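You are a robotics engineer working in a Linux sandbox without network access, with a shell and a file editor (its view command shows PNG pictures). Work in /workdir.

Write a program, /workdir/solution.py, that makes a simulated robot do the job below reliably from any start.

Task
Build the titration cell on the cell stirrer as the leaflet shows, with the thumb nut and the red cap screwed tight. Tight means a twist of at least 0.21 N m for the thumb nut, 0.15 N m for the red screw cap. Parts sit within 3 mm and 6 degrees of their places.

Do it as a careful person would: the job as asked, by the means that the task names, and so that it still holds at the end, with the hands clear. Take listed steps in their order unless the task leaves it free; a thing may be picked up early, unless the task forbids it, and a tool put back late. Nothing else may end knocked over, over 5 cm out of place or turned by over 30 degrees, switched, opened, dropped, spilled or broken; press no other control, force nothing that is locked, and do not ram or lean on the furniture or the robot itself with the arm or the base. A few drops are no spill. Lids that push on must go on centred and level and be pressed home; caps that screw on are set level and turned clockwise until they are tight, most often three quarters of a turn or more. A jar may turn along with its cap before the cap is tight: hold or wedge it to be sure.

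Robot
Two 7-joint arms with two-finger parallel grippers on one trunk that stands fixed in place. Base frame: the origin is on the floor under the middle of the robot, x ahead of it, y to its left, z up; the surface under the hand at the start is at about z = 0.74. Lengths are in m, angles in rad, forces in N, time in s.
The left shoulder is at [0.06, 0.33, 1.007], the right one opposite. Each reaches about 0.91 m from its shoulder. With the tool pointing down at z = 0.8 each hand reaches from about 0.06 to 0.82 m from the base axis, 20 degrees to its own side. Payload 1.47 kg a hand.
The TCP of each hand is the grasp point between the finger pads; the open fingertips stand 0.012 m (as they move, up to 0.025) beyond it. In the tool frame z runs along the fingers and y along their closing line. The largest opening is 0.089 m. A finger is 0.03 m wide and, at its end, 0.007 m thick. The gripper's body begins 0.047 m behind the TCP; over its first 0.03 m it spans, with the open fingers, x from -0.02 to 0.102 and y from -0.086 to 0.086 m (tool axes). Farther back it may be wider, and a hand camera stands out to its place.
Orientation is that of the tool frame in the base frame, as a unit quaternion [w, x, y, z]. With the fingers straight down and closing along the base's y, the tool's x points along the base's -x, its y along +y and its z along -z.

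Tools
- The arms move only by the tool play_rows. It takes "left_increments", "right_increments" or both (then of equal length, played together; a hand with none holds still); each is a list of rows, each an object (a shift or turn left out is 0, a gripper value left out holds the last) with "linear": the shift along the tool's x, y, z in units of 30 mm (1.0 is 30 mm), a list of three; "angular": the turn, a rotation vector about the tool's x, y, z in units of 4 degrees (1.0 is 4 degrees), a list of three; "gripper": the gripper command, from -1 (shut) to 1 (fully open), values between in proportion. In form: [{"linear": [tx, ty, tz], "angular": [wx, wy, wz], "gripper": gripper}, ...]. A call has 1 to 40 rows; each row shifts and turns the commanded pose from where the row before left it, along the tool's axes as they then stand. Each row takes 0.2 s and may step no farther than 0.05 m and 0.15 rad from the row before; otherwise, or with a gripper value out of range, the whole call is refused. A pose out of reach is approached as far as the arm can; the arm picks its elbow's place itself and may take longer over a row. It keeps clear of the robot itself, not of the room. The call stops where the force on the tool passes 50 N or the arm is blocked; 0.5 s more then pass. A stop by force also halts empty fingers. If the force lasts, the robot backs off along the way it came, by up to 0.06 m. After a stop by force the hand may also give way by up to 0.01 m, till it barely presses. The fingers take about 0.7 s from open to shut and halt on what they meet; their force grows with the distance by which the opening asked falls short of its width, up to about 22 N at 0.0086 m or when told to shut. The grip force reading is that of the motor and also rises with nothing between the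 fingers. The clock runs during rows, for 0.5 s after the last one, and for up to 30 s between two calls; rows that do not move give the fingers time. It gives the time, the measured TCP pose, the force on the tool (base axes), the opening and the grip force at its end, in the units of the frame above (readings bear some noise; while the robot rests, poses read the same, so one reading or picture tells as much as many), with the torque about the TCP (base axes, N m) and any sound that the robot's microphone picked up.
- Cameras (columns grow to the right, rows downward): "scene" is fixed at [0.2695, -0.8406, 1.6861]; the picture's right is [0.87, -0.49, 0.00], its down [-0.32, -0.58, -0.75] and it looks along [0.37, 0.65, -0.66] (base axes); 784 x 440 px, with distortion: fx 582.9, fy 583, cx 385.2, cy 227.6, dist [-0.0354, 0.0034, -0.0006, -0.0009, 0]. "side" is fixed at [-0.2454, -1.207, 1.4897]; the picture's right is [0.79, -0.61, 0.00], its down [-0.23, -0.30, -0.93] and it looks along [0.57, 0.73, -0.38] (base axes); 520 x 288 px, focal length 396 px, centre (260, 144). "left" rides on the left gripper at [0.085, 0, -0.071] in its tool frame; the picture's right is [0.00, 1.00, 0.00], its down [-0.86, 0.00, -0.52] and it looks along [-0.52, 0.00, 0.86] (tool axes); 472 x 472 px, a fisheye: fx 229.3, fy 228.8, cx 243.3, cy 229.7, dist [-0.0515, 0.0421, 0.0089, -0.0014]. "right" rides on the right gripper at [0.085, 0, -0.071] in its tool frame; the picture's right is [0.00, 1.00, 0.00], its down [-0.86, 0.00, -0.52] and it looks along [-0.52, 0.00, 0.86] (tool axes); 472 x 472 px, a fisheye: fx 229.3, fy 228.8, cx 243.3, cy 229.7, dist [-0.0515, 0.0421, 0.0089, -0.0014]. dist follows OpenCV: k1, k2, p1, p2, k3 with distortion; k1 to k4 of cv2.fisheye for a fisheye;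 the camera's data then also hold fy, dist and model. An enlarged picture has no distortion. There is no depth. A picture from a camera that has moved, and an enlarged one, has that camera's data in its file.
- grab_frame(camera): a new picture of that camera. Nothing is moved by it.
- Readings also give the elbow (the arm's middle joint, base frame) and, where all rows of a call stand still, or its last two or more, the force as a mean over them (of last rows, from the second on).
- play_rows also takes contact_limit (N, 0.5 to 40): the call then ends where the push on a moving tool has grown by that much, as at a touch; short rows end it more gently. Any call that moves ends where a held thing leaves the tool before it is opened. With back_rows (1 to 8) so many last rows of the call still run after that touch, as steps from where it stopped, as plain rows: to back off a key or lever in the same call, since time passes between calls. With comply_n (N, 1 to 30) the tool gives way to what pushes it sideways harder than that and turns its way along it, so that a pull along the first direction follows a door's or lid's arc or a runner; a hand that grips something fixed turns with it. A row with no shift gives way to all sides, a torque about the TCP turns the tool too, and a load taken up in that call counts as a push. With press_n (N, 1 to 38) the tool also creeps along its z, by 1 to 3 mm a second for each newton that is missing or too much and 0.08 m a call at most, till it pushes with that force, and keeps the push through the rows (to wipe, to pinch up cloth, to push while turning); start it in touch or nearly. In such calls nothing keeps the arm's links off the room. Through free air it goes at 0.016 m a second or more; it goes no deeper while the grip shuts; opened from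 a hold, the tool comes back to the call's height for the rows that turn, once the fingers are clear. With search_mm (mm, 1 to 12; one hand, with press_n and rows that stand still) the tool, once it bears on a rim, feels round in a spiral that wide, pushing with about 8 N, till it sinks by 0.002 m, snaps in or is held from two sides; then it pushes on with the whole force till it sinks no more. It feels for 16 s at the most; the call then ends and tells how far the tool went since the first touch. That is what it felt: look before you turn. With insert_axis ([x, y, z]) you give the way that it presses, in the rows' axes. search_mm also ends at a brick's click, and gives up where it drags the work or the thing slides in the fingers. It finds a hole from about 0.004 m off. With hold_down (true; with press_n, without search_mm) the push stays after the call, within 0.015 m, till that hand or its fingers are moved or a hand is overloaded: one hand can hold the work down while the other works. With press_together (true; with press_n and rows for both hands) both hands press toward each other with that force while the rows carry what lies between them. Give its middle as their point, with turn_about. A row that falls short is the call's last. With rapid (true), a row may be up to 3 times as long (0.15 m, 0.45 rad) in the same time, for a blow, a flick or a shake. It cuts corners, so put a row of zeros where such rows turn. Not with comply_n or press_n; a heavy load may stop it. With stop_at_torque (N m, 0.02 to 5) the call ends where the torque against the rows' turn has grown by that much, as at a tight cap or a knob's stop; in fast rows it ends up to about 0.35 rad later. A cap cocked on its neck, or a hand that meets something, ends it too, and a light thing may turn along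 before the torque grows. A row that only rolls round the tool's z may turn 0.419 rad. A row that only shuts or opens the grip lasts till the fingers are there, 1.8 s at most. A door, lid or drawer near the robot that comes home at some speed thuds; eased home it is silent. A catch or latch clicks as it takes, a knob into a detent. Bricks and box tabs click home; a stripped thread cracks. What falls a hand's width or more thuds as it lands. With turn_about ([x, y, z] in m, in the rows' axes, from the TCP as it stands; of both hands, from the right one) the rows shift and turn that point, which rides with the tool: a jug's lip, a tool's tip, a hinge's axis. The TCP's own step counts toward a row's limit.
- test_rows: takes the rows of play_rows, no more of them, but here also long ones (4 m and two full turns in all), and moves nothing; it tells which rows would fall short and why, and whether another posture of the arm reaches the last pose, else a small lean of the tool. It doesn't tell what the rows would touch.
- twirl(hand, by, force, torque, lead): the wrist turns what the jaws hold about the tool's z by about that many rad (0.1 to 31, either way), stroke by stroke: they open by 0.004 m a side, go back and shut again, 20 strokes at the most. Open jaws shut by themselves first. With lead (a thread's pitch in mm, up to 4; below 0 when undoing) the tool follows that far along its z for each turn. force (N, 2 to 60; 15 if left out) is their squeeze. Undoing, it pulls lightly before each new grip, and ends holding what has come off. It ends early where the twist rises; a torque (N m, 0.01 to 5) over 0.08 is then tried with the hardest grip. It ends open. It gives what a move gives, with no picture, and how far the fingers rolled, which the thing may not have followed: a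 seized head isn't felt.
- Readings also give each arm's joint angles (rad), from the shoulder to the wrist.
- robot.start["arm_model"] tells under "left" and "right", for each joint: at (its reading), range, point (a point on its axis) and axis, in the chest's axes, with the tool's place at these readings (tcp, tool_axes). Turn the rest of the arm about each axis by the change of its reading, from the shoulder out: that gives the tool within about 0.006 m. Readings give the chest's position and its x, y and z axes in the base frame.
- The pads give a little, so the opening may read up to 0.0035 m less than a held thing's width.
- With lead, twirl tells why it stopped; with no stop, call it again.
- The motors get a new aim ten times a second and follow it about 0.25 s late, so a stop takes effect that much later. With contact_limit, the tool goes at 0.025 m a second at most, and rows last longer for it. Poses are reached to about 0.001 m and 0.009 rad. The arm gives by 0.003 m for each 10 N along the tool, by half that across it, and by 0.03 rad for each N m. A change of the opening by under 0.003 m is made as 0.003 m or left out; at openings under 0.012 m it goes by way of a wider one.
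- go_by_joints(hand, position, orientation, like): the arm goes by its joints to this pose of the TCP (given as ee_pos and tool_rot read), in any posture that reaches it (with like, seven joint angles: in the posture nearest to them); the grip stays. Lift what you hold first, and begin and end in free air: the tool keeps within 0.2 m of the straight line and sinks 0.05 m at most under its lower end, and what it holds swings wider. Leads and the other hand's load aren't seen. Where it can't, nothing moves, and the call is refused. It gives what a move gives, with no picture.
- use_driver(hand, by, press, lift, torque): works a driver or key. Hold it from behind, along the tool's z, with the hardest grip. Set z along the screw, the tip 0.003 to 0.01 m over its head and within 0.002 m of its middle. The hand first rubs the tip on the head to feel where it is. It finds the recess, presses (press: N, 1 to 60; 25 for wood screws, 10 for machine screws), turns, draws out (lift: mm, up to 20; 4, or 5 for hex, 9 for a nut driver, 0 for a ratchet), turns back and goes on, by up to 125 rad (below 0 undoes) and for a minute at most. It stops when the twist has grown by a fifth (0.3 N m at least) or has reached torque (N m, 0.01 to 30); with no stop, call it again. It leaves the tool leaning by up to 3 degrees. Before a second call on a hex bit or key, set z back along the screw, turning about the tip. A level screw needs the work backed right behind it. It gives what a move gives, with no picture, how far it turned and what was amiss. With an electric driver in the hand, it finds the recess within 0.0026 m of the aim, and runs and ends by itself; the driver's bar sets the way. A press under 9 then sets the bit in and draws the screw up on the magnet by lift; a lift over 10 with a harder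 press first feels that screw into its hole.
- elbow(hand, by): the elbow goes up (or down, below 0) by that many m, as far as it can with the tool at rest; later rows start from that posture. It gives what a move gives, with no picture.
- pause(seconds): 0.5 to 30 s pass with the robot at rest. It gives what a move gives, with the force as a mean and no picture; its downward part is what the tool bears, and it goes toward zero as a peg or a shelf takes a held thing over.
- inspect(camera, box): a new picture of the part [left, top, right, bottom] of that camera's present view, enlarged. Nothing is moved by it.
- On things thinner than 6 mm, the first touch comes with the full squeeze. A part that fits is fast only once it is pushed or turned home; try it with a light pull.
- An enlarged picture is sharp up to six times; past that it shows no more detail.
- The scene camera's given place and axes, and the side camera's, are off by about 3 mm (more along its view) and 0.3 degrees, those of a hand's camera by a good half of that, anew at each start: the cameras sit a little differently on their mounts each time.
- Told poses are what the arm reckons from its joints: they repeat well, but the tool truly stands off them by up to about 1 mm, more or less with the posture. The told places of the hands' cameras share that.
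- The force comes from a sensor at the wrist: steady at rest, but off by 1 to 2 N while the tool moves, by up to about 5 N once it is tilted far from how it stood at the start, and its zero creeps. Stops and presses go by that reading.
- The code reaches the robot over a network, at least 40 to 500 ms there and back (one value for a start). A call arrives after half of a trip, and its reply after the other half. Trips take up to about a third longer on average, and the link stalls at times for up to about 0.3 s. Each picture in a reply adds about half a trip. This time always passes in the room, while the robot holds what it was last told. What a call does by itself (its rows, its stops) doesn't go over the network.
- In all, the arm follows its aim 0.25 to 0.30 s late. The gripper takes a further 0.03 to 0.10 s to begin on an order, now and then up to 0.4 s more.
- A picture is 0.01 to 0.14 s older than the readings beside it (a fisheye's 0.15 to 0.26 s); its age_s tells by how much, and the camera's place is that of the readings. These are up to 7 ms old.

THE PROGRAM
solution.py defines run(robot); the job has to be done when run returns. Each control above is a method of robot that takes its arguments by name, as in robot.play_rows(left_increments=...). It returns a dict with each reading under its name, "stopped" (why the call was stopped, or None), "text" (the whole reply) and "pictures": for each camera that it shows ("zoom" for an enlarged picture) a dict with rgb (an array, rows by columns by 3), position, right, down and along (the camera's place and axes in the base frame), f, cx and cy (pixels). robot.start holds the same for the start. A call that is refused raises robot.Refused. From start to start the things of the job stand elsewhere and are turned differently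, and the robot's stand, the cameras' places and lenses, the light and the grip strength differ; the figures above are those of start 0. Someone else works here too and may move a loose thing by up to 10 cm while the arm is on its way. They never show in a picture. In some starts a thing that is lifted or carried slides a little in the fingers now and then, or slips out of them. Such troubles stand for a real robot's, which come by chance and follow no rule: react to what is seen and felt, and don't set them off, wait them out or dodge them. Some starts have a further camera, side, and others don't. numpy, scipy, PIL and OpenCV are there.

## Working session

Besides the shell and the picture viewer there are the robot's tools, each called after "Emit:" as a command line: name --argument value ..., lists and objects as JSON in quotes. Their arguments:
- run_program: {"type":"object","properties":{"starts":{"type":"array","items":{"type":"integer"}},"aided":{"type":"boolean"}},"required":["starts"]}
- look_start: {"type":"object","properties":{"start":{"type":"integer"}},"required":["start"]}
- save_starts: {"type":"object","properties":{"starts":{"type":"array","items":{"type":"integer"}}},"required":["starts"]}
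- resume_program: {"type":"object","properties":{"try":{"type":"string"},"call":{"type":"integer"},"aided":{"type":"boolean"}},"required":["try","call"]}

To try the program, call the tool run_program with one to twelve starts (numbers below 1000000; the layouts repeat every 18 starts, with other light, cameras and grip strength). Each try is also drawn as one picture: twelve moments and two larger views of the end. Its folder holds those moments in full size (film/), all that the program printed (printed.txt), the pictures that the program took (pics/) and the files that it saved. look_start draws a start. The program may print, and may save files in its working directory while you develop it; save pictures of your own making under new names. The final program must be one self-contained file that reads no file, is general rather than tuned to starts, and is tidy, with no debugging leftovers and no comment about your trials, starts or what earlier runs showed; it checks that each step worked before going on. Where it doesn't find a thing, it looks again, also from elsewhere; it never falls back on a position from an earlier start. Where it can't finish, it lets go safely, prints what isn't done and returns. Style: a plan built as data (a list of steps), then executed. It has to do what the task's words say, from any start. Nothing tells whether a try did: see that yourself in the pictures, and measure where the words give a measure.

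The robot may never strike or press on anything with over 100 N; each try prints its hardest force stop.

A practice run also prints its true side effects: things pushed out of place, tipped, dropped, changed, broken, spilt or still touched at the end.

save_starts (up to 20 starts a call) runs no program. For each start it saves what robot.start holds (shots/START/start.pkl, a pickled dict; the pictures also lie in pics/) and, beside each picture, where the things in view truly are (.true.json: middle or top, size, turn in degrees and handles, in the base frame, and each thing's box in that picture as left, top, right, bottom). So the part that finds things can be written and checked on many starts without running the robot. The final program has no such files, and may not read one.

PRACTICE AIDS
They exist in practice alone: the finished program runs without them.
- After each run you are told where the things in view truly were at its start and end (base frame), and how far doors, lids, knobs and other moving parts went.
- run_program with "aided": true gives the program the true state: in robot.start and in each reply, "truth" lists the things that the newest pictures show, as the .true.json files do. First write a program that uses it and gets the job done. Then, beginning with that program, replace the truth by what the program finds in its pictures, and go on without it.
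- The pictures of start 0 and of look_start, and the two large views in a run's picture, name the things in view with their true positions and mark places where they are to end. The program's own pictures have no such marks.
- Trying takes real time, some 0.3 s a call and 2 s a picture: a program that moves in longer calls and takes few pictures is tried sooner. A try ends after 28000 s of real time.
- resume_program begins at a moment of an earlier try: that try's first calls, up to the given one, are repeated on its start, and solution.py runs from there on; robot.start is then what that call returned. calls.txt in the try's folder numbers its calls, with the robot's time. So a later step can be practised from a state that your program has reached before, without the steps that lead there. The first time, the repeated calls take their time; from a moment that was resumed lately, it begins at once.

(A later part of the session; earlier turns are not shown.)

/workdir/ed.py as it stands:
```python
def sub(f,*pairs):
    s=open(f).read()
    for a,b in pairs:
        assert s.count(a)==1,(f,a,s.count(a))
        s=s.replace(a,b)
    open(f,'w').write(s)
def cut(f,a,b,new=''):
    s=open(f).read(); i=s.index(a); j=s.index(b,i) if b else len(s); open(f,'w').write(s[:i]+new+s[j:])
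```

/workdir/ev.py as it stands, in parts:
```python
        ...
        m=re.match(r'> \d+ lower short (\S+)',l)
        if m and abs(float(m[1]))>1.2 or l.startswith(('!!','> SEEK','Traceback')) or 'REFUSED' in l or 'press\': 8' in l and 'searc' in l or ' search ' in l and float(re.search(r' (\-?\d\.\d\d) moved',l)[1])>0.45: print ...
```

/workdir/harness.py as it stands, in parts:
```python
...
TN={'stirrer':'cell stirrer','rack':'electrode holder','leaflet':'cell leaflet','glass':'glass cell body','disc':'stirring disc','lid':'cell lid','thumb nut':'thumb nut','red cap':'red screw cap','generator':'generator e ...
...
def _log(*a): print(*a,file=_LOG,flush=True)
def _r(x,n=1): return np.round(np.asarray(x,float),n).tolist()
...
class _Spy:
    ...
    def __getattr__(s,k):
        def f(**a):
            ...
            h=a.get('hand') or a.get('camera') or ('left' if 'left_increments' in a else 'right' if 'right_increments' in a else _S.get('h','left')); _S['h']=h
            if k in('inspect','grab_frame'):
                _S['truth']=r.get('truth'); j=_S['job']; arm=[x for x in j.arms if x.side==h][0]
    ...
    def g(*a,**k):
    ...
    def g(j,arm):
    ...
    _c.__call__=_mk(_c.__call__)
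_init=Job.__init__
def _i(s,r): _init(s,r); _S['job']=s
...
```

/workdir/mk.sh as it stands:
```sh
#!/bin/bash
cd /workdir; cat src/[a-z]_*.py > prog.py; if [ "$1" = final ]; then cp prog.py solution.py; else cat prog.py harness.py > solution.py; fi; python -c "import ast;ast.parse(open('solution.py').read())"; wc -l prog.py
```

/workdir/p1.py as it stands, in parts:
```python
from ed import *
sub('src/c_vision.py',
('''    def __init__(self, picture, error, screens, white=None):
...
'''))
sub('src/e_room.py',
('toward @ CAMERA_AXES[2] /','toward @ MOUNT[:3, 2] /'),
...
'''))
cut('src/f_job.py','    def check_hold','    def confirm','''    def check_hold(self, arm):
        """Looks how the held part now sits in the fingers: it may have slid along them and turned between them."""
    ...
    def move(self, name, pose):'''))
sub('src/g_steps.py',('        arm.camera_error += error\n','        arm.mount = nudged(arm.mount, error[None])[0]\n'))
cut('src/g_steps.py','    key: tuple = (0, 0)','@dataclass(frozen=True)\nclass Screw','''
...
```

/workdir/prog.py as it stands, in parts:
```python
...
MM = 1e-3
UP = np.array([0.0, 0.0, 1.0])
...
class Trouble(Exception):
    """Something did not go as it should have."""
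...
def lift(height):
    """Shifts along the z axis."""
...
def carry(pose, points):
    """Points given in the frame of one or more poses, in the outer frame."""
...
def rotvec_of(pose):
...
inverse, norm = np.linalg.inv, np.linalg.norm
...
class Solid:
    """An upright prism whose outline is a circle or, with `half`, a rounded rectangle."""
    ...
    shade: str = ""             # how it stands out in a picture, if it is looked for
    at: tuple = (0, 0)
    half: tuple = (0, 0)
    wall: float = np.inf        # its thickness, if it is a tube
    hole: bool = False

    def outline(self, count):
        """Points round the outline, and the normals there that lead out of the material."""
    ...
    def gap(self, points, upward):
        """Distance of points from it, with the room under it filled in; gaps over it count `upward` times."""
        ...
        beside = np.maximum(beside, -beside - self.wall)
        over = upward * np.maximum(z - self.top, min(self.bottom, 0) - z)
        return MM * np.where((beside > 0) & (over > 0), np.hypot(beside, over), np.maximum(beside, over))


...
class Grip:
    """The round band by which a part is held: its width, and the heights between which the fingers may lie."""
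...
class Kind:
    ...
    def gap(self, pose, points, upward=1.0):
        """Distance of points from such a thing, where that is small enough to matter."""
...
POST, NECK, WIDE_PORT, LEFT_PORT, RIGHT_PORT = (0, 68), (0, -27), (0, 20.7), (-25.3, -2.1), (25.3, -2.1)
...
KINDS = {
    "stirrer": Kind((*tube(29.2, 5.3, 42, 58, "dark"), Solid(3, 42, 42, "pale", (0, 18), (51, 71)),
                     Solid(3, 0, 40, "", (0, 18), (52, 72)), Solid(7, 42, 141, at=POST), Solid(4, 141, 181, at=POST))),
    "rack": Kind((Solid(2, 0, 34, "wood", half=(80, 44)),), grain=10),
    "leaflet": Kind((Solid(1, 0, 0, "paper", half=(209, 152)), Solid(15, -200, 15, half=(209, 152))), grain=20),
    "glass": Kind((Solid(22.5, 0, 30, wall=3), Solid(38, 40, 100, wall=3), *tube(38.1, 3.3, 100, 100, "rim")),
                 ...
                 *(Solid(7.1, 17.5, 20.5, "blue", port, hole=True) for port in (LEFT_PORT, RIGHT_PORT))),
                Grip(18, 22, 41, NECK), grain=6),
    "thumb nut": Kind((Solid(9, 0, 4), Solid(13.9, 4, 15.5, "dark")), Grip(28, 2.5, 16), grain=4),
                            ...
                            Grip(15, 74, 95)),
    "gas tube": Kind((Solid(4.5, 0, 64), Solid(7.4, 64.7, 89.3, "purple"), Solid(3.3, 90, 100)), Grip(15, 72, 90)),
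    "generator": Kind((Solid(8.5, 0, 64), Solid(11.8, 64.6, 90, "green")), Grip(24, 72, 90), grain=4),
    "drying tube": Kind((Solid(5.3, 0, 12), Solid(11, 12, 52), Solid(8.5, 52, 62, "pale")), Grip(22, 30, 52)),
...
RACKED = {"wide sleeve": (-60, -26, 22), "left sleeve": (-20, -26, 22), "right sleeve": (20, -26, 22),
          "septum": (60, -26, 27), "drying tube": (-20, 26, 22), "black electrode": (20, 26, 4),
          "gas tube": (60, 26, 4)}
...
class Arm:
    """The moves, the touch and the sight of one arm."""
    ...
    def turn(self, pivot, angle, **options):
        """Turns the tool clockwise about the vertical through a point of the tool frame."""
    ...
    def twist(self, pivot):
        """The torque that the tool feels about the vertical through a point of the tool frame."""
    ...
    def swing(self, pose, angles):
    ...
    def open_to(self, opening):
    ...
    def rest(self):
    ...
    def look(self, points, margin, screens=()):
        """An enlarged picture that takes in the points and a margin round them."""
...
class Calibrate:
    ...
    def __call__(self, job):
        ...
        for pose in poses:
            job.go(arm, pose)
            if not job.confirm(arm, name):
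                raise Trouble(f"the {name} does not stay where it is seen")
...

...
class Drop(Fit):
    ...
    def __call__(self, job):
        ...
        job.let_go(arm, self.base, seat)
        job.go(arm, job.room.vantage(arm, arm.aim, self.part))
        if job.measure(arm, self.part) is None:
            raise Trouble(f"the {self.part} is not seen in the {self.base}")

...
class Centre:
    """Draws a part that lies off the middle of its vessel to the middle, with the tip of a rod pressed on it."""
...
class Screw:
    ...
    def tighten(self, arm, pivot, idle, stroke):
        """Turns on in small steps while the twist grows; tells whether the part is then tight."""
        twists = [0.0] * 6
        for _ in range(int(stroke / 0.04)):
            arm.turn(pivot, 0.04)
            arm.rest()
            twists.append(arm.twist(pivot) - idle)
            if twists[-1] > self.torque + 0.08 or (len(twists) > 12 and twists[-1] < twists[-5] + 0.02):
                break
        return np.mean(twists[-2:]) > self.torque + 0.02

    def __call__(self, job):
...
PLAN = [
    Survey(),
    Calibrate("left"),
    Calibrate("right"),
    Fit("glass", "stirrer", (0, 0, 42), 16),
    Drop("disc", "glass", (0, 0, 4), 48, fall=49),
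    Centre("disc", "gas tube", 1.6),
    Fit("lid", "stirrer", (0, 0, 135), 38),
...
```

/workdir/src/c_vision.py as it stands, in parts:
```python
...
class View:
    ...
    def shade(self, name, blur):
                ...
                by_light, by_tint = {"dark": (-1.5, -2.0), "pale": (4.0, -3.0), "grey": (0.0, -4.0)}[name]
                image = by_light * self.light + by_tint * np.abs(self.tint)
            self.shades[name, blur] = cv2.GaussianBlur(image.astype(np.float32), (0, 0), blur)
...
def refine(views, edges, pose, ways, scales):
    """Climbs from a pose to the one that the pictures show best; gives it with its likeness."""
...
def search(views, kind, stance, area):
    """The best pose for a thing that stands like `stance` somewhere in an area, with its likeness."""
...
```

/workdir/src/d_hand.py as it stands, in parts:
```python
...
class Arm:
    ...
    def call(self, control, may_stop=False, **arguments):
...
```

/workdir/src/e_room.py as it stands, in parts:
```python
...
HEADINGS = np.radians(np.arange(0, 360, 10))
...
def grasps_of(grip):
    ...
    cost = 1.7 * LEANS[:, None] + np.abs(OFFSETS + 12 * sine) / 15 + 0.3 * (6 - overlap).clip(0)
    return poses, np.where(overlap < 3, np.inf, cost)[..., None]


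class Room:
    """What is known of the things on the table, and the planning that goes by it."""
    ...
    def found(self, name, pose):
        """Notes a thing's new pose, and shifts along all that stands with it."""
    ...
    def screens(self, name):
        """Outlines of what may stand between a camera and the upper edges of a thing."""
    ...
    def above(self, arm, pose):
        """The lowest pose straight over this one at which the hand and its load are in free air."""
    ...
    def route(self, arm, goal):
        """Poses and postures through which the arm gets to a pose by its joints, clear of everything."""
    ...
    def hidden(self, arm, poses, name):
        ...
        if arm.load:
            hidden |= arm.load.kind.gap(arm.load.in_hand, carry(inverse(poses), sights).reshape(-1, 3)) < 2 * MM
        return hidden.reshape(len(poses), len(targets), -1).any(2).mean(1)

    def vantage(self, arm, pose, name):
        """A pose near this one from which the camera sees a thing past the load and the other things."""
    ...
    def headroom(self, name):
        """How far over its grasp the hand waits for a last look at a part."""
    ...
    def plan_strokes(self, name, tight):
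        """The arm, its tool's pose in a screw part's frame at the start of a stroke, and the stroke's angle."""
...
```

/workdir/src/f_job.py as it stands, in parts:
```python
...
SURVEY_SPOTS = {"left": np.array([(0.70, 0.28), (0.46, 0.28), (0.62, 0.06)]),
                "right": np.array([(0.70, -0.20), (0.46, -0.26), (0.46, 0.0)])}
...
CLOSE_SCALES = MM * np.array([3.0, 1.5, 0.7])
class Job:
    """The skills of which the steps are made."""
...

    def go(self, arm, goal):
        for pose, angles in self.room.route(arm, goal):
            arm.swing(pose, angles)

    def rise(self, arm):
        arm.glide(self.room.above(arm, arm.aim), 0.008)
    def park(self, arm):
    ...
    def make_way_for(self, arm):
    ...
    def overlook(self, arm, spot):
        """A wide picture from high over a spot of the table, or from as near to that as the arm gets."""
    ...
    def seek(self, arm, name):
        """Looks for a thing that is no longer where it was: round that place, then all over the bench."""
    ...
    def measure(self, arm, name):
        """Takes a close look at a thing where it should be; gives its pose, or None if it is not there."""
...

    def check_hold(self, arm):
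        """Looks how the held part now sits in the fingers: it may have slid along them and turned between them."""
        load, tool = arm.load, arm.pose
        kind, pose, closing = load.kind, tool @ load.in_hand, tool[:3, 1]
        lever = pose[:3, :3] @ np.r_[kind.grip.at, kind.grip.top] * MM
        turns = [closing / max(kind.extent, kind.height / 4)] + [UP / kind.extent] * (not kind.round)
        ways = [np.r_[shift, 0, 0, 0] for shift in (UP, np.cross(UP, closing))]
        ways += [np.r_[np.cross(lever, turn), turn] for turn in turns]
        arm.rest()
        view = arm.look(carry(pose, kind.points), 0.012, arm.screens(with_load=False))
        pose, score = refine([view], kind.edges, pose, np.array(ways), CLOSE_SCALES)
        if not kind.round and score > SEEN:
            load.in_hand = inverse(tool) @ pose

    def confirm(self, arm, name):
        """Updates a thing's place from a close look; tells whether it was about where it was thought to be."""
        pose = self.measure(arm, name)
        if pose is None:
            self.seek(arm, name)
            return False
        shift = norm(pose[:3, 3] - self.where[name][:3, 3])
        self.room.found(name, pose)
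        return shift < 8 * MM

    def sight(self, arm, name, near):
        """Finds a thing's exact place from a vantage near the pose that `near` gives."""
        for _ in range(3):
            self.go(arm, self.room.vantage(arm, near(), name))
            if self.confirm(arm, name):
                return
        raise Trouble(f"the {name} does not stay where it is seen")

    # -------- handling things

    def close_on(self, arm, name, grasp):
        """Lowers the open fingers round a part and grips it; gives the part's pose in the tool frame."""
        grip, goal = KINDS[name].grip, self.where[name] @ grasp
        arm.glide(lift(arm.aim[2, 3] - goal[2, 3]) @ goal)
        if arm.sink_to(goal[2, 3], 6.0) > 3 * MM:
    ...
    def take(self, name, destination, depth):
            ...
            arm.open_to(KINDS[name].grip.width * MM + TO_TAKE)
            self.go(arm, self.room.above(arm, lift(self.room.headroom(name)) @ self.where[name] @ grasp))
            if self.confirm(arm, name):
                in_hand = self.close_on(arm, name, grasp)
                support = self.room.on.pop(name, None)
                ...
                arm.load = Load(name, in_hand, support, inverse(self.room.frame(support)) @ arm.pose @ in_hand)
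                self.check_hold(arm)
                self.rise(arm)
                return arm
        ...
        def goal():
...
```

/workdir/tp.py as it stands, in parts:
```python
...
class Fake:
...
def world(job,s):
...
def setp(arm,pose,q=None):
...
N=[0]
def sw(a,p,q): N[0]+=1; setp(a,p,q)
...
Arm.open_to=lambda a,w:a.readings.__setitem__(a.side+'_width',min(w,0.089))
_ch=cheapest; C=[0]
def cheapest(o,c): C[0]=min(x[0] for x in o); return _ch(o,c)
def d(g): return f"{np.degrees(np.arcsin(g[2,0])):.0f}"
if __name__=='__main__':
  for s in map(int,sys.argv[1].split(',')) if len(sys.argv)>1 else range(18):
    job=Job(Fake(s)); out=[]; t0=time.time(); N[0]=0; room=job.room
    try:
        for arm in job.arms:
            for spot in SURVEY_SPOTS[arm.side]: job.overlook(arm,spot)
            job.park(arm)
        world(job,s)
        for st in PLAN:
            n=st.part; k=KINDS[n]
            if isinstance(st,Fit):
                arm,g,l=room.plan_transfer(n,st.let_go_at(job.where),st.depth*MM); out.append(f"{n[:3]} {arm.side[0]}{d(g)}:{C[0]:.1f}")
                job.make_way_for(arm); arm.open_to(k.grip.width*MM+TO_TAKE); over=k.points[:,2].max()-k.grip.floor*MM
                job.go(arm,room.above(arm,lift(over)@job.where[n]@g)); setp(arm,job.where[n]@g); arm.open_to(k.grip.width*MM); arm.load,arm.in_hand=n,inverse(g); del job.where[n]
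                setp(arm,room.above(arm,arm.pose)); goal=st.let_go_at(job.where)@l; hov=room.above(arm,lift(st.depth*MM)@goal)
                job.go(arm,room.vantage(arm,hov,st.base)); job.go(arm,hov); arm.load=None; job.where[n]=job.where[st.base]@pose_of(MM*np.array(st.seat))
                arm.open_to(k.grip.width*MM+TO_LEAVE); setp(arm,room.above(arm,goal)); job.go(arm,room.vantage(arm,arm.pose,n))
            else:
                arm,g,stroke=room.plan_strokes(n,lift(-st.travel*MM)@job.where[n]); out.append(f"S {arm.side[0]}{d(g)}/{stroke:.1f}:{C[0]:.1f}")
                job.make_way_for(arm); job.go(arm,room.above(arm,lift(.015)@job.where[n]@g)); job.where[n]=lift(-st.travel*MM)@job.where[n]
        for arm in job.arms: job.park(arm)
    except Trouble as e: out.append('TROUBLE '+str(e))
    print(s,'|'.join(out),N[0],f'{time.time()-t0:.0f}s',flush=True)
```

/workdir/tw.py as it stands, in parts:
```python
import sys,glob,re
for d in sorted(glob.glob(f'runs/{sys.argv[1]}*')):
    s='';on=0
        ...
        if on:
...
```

```bash
cd /workdir; cat > p2.py <<'E'
from ed import *
sub('src/b_parts.py',
('        over = upward * np.maximum(z - self.top, min(self.bottom, 0) - z)\n','        over = upward * (z - self.top)\n'),
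('''    at: tuple = (0, 0)


@dataclass(frozen=True)
class Kind''','''    at: tuple = (0, 0)
    watched: bool = False       # whether the camera can tell how the part sits in the fingers


@dataclass(frozen=True)
class Kind'''),
('Grip(18, 22, 41, NECK)','Grip(18, 22, 41, NECK, watched=True)'),
('''Solid(3.3, 90, 100)), Grip(15, 72, 90)),''','''Solid(3.3, 90, 100)),
                     Grip(15, 72, 90, watched=True)),'''),
('Solid(15, -200, 15, half=(209, 152))','Solid(15, 0, 15, half=(209, 152))'))
sub('src/c_vision.py',
('image = by_light * self.light + by_tint * np.abs(self.tint)','image = by_light * self.light + by_tint * np.abs(self.tint).clip(0.08 * (name == "grey"))'))
sub('src/e_room.py',
('''            hidden |= arm.load.kind.gap(arm.load.in_hand, carry(inverse(poses), sights).reshape(-1, 3)) < 2 * MM
''','''            local = carry(inverse(poses @ arm.load.in_hand), sights).reshape(-1, 3)
            hidden |= (arm.load.kind.gap(np.eye(4), local) < 2 * MM) & (local[:, 2] > 0)
'''),
('''    return poses, np.where(overlap < 3, np.inf, cost)[..., None]
''','''    # a part held off its middle would tip between the fingers unless they close along that line
    tipping = 25 * MM * np.abs(np.c_[np.cos(HEADINGS), np.sin(HEADINGS)] @ grip.at) * 2
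    return poses, np.where(overlap < 3, np.inf, cost)[..., None] + tipping
'''.replace('25 * MM * ','0.04 * ').replace(' * 2\n','\n')))
cut('src/f_job.py','    def check_hold','    # -------- handling','''    def check_hold(self, arm):
        """Looks how the held part now sits in the fingers: it may have slid down, swivelled or tipped."""
        load, tool = arm.load, arm.pose
        kind, grip, held, closing = load.kind, load.kind.grip, tool @ load.in_hand, tool[:3, 1]
        lever = held[:3, :3] @ np.r_[grip.at, (grip.floor + grip.top) / 2] * MM
        turns = np.array([closing] if kind.round else [UP, closing]) / max(kind.extent, 0.02)
        ways = np.r_[[[*UP, 0, 0, 0]], np.c_[np.cross(lever, turns), turns]]
        arm.rest()
        view = arm.look(carry(held, kind.points), 0.012, arm.screens(with_load=False))
        pose, score = refine([view], kind.edges, held, ways, CLOSE_SCALES)
        if abs(rotvec_of(pose @ inverse(held)) @ closing) < 0.045:
            pose, score = refine([view], kind.edges, held, ways[:-1], CLOSE_SCALES)
        if score > 0.2:
            load.in_hand = inverse(tool) @ pose

    def confirm(self, arm, name, near):
        """Takes a close look at a thing from the pose that `near` gives for a rise, and notes its place.

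        Tells whether it was about where it was thought to be.
        """
        for rise in (0.0, 0.05):
            self.go(arm, near(lift(rise)))
            pose = self.measure(arm, name)
            if pose is not None:
                shift = norm(pose[:3, 3] - self.where[name][:3, 3])
                self.room.found(name, pose)
                return shift < 8 * MM
        self.seek(arm, name)
        return False

    def sight(self, arm, name, near):
        """Finds a thing's exact place from a vantage near the pose that `near` gives."""
        for _ in range(3):
            if self.confirm(arm, name, self.room.vantage(arm, near(), name)):
                return
        raise Trouble(f"the {name} does not stay where it is seen")

''')
cut('src/f_job.py','    def confirm','    def sight','''    def confirm(self, arm, name, pose):
        """Notes a thing's place as seen from a tool pose; tells whether it was about where it was thought to be."""
        self.go(arm, pose)
        seen = self.measure(arm, name)
        if seen is None:
            self.go(arm, self.room.vantage(arm, lift(0.05) @ pose, name))
            seen = self.measure(arm, name)
        if seen is None:
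            self.seek(arm, name)
            return False
        shift = norm(seen[:3, 3] - self.where[name][:3, 3])
        self.room.found(name, seen)
        return shift < 8 * MM

''')
sub('src/f_job.py',
('''            self.go(arm, self.room.above(arm, lift(self.room.headroom(name)) @ self.where[name] @ grasp))
            if self.confirm(arm, name):
''','''            hover = self.room.above(arm, lift(self.room.headroom(name)) @ self.where[name] @ grasp)
            if self.confirm(arm, name, hover):
                self.go(arm, hover)
'''),
('''                self.check_hold(arm)
                self.rise(arm)''','''                self.rise(arm)'''),
('''        self.check_hold(arm)
        return goal()''','''        if arm.load.kind.grip.watched:
            self.check_hold(arm)
        return goal()'''),
('''    def go(self, arm, goal):
        for pose, angles in self.room.route(arm, goal):
            arm.swing(pose, angles)
''','''    def go(self, arm, goal):
        if not np.allclose(goal, arm.aim):
            for pose, angles in self.room.route(arm, goal):
                arm.swing(pose, angles)
'''))
sub('src/g_steps.py',
('''            job.go(arm, pose)
            if not job.confirm(arm, name):''','''            if not job.confirm(arm, name, pose):'''),
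('''        job.go(arm, job.room.vantage(arm, arm.aim, self.part))
        pose = job.measure(arm, self.part) if job.confirm(arm, vessel) else None
''','''        vantage = job.room.vantage(arm, arm.aim, self.part)
        job.sight(arm, vessel, lambda: vantage)
        job.go(arm, job.room.vantage(arm, arm.aim, self.part))
        pose = job.measure(arm, self.part)
'''),
('''        twists = [0.0] * 6
        for _ in range(int(stroke / 0.04)):
            arm.turn(pivot, 0.04)
            arm.rest()
            twists.append(arm.twist(pivot) - idle)
            if twists[-1] > self.torque + 0.08 or (len(twists) > 12 and twists[-1] < twists[-5] + 0.02):
                break
        return np.mean(twists[-2:]) > self.torque + 0.02
''','''        for _ in range(int(stroke / 0.05)):
            arm.turn(pivot, 0.05)
            if arm.twist(pivot) - idle > self.torque + 0.08:
                return True
        return False
'''),
('''Turns on in small steps while the twist grows; tells whether the part is then tight.''','''Turns on in small steps, for a stroke at most; tells whether the part got tight, with some to spare.'''),
('Centre("disc", "gas tube", 1.6)','Centre("disc", "gas tube", 1.5)'))
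cut('tp.py','_ch=cheapest',None,'''_ch=cheapest; C=[0]
def cheapest(o,c): o=list(o); C[0]=min(x[0] for x in o); return _ch(o,c)
def fol(a,poses,**k): setp(a,poses[-1]); a.aim=poses[-1]; return False
Arm.follow=fol; Arm.ease=lambda a,i:None; Arm.look=lambda *a:type('V',(),{'white':0}); Arm.press_along=lambda *a:None
Arm.swing=lambda a,p,q:(sw(a,p,q),setattr(a,'aim',p))
Job.measure=lambda j,a,n:j.where[n]; Job.review=lambda j,a,s:bool(j.overlook(a,s)); Job.check_hold=lambda *a:None
def co(j,a,n,g): fol(a,[j.where[n]@g]); a.open_to(KINDS[n].grip.width*MM); return inverse(g)
def lo(j,a,g,d): j.go(a,j.room.above(a,lift(d)@g)); fol(a,[g]); return 0
Job.close_on=co; Job.lower=lo
_pt=Room.plan_transfer
def pt(r,n,*a): x=_pt(r,n,*a); out.append(f"{n[:2]} {x[0].side[0]}{d(x[1])}"+(f"h{np.degrees(np.arctan2(x[1][1,0],x[1][0,0])):.0f}" if n=='lid' else '')+f":{C[0]:.0f}"); return x
Room.plan_transfer=pt
def d(g): return f"{np.degrees(np.arcsin(g[2,0])):.0f}"
if __name__=='__main__':
  for s in map(int,sys.argv[1].split(',')) if len(sys.argv)>1 else range(18):
    job=Job(Fake(s)); out=[]; t0=time.time(); N[0]=0; room=job.room
    try:
        for arm in job.arms:
            for spot in SURVEY_SPOTS[arm.side]: job.overlook(arm,spot)
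            job.park(arm)
        world(job,s); room.on.update(dict.fromkeys(RACKED,'rack'))
        for st in PLAN:
            if isinstance(st,(Fit,Calibrate)): st(job)
            elif isinstance(st,Centre):
                O=[MM*np.array([5*np.cos(a),5*np.sin(a),0]) for a in (s,s+2,s+4)]+[np.zeros(3)]
                Centre.offset=lambda c,j,a:O.pop(0); st(job)
            elif isinstance(st,Screw):
                n=st.part; arm,g,stroke=room.plan_strokes(n,lift(-st.travel*MM)@job.where[n]); out.append(f"S {arm.side[0]}{d(g)}/{stroke:.1f}")
                job.make_way_for(arm); job.go(arm,room.above(arm,lift(.015)@job.where[n]@g)); job.where[n]=lift(-st.travel*MM)@job.where[n]
        for arm in job.arms: job.park(arm)
    except Trouble as e: out.append('TROUBLE '+str(e))
    print(s,'|'.join(out),flush=True)
''')
E
python p2.py && ./mk.sh && grep -n -A3 'tipping =' prog.py; export OMP_NUM_THREADS=1; (python tp.py 0,1,2,3,4,5,6,7,8 > v/tp1.txt 2>&1 & python tp.py 9,10,11,12,13,14,15,16,17 > v/tp2.txt 2>&1; wait); cat v/tp1.txt v/tp2.txt
```

```text
1263 prog.py
584:    tipping = 0.04 * np.abs(np.c_[np.cos(HEADINGS), np.sin(HEADINGS)] @ grip.at)
585-    return poses, np.where(overlap < 3, np.inf, cost)[..., None] + tipping
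586-
587-
0 gl l15:1|di r0:3|ga r15:1|li l0h180:1|th r0:1|S r0/2.3|se r10:2|re l0:1|S l0/2.3|ri r5:2|le r15:3|wi r5:3|bl r25:2|ga r10:1|ge r20:3|dr r10:1
1 gl r5:1|di l0:3|ga r15:1|li l10h170:1|th l15:1|S r0/2.3|se r10:3|re l10:1|S l15/2.3|ri r5:2|le l20:3|wi r5:3|bl l35:2|ga r10:1|ge r15:2|dr r10:1
2 gl l0:0|di l0:2|ga r0:1|li l0h0:1|th r5:1|S l10/2.1|se r5:2|re r0:1|S l0/2.3|ri r0:2|le r0:2|wi r0:2|bl r5:1|ga r0:1|ge r5:2|dr r5:1
3 gl l15:1|di l15:4|ga r15:2|li l15h30:2|th l30:2|S r35/1.6|se r5:2|re r10:1|S r15/2.1|ri r15:3|le r15:3|wi r15:3|bl r20:2|ga r20:2|ge l35:3|dr r20:1
4 gl r0:0|di l0:2|ga r0:1|li l0h180:1|th r0:1|S r0/2.3|se r5:2|re l0:1|S l0/2.3|ri r0:2|le r0:2|wi r0:2|bl r0:1|ga r0:1|ge r0:1|dr r0:0
5 gl r0:0|di r0:2|ga r0:1|li l15h20:2|th r10:1|S r20/1.9|se r5:2|re r0:1|S r0/2.3|ri r0:2|le r0:2|wi r0:2|bl r5:1|ga r0:1|ge r10:2|dr r5:1
6 gl l10:1|di r0:2|ga r0:1|li l20h10:1|th r10:1|S r25/2.1|se r5:2|re r0:1|S r0/2.3|ri r0:2|le r5:2|wi r5:2|bl r10:1|ga r0:1|ge r10:2|dr r5:1
7 gl r0:0|di l0:2|ga r0:1|li l0h0:1|th l15:1|S r0/2.3|se r5:2|re r0:1|S l0/2.3|ri r0:2|le r0:2|wi r5:2|bl r0:1|ga r0:1|ge r0:1|dr r5:1
8 gl l0:0|di l0:2|ga r15:2|li l5h0:1|th l5:1|S l5/2.3|se r5:2|re r5:1|S l5/2.3|ri r10:2|le r10:3|wi r15:2|bl r20:2|ga r15:1|ge l15:3|dr r15:1
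9 gl l0:0|di r0:3|ga r10:2|li l15h-70:2|th l0:1|S r0/2.3|se r10:3|re r15:1|S l0/2.3|ri r5:2|le l10:2|wi l5:2|bl l25:2|ga r10:1|ge r10:2|dr r10:1
10 gl l0:0|di l0:2|ga r15:2|li l0h0:1|th l10:1|S l0/2.3|se r10:3|re l15:1|S l0/2.3|ri r15:3|le r5:2|wi r20:3|bl r15:2|ga r25:2|ge l0:1|dr r15:1
11 gl r0:0|di r0:2|ga r5:1|li l0h180:1|th l15:1|S r0/2.3|se r5:2|re r0:1|S l0/2.3|ri r0:2|le r5:2|wi r0:2|bl r20:2|ga r0:1|ge r5:2|dr r5:1
12 gl r0:0|di r0:2|ga r5:1|li l20h-120:2|th r0:1|S r0/2.3|se r5:2|re r5:1|S r15/2.1|ri r0:2|le r5:2|wi r0:2|bl r10:2|ga r5:1|ge r5:2|dr r0:0
13 gl l0:0|di r0:2|ga r0:1|li l5h0:1|th l0:1|S r0/2.3|se r5:2|re l0:1|S l0/2.3|ri r0:2|le r0:2|wi r0:2|bl r0:1|ga r0:1|ge l0:1|dr r0:0
14 gl l5:1|di r15:4|ga r10:1|li l0h180:1|th l30:2|S l0/2.3|se r10:3|re r15:1|S l0/2.3|ri l15:3|le r5:2|wi l5:2|bl r10:1|ga r15:2|ge l0:1|dr r5:1
15 gl l5:1|di l0:3|ga r40:3|li l5h-160:2|th l20:1|S l30/1.6|se r30:4|re l10:1|S l0/2.3|ri l25:4|le l20:3|wi l15:2|bl l35:2|ga r35:3|ge l15:2|dr l30:1
16 gl l5:1|di l0:2|ga r0:1|li l10h0:1|th r0:1|S r0/2.3|se r5:2|re l0:1|S r0/2.3|ri r0:2|le r0:2|wi r0:2|bl r0:1|ga r0:1|ge r10:2|dr r0:0
17 gl r0:0|di l15:4|ga r0:1|li r10h180:1|th r5:1|S r15/2.1|se r5:2|re r0:1|S r0/2.3|ri r0:2|le r0:2|wi r0:2|bl r0:1|ga r0:1|ge r0:2|dr r0:0
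```

```bash
cd /workdir
python - <<'E'
from ed import *
sub('harness.py',("_init=Job.__init__",'''_rec=Job.recover
def _recover(j):
    for arm in j.arms:
        if arm.load and not arm.holds:
            arm.call('grab_frame',camera='scene'); _log('!! LOST',arm.load.name,_r(arm.pose[:3,3]*1e3),[t for t in _S['truth'] or [] if t['name']==TN[arm.load.name]])
    _rec(j)
Job.recover=_recover
_init=Job.__init__'''),
("if k in('inspect','grab_frame'):","if k=='grab_frame': _S['truth']=r.get('truth'); _PICS.append(dict(n=_S['n'],why=[],truth=r.get('truth'),load=None))\n            elif k=='inspect':"))
sub('ev.py',("        m=re.match(r'> \\d+ lower","""        m=re.match(r'> (\\d+) measure .*hold err (\\[.*?\\]) tilt (\\d+)',l)
        if m and (max(map(abs,ast.literal_eval(m[2])))>1.8 or int(m[3])>3): print('  ',m[1],step,'hold',m[2],'tilt',m[3])
        if l.startswith('=='): step=l[3:22]
        m=re.match(r'> \\d+ lower"""),
("print('  ',l[:130].strip())","print('  ',l[:(300 if 'LOST' in l else 110)].strip())"),
("""'press\\': 8' in l and 'searc' in l or ""","""'searc\\': 4' in l and not (l:=l[:7]+' feel '+step)[0]=='x' or """),
("' search ' in l and float(re.search(r' (\\-?\\d\\.\\d\\d) moved',l)[1])>0.45","' search ' in l and float(re.search(r' (\\-?\\d\\.\\d\\d) moved',l)[1])>0.55"))
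E
./mk.sh; python ev.py 028_start4
```

```text
1263 prog.py
# 028_start4 nut/cap calls [141, 399] cam [[-1.0, -0.9, 0.3], [2.0, 0.1, -0.2]] off ['[0.7, 1.8]', '[0.9, 1.2]']
   > 188 lower short -2.0
   386 t feel fit the septum call
   1004 fit the drying tube hold [0.3, -0.3, 3.2] tilt 0
   1006 hold drying tube was [0.4, -0.3, 3.2] tilt 0/0 fit 0.33 [7.9, 4.5, 11.4] tilt 7/0 head 32 w 21.1
   1010  feel fit the drying tube
   > 1011 lower short 2.5
```

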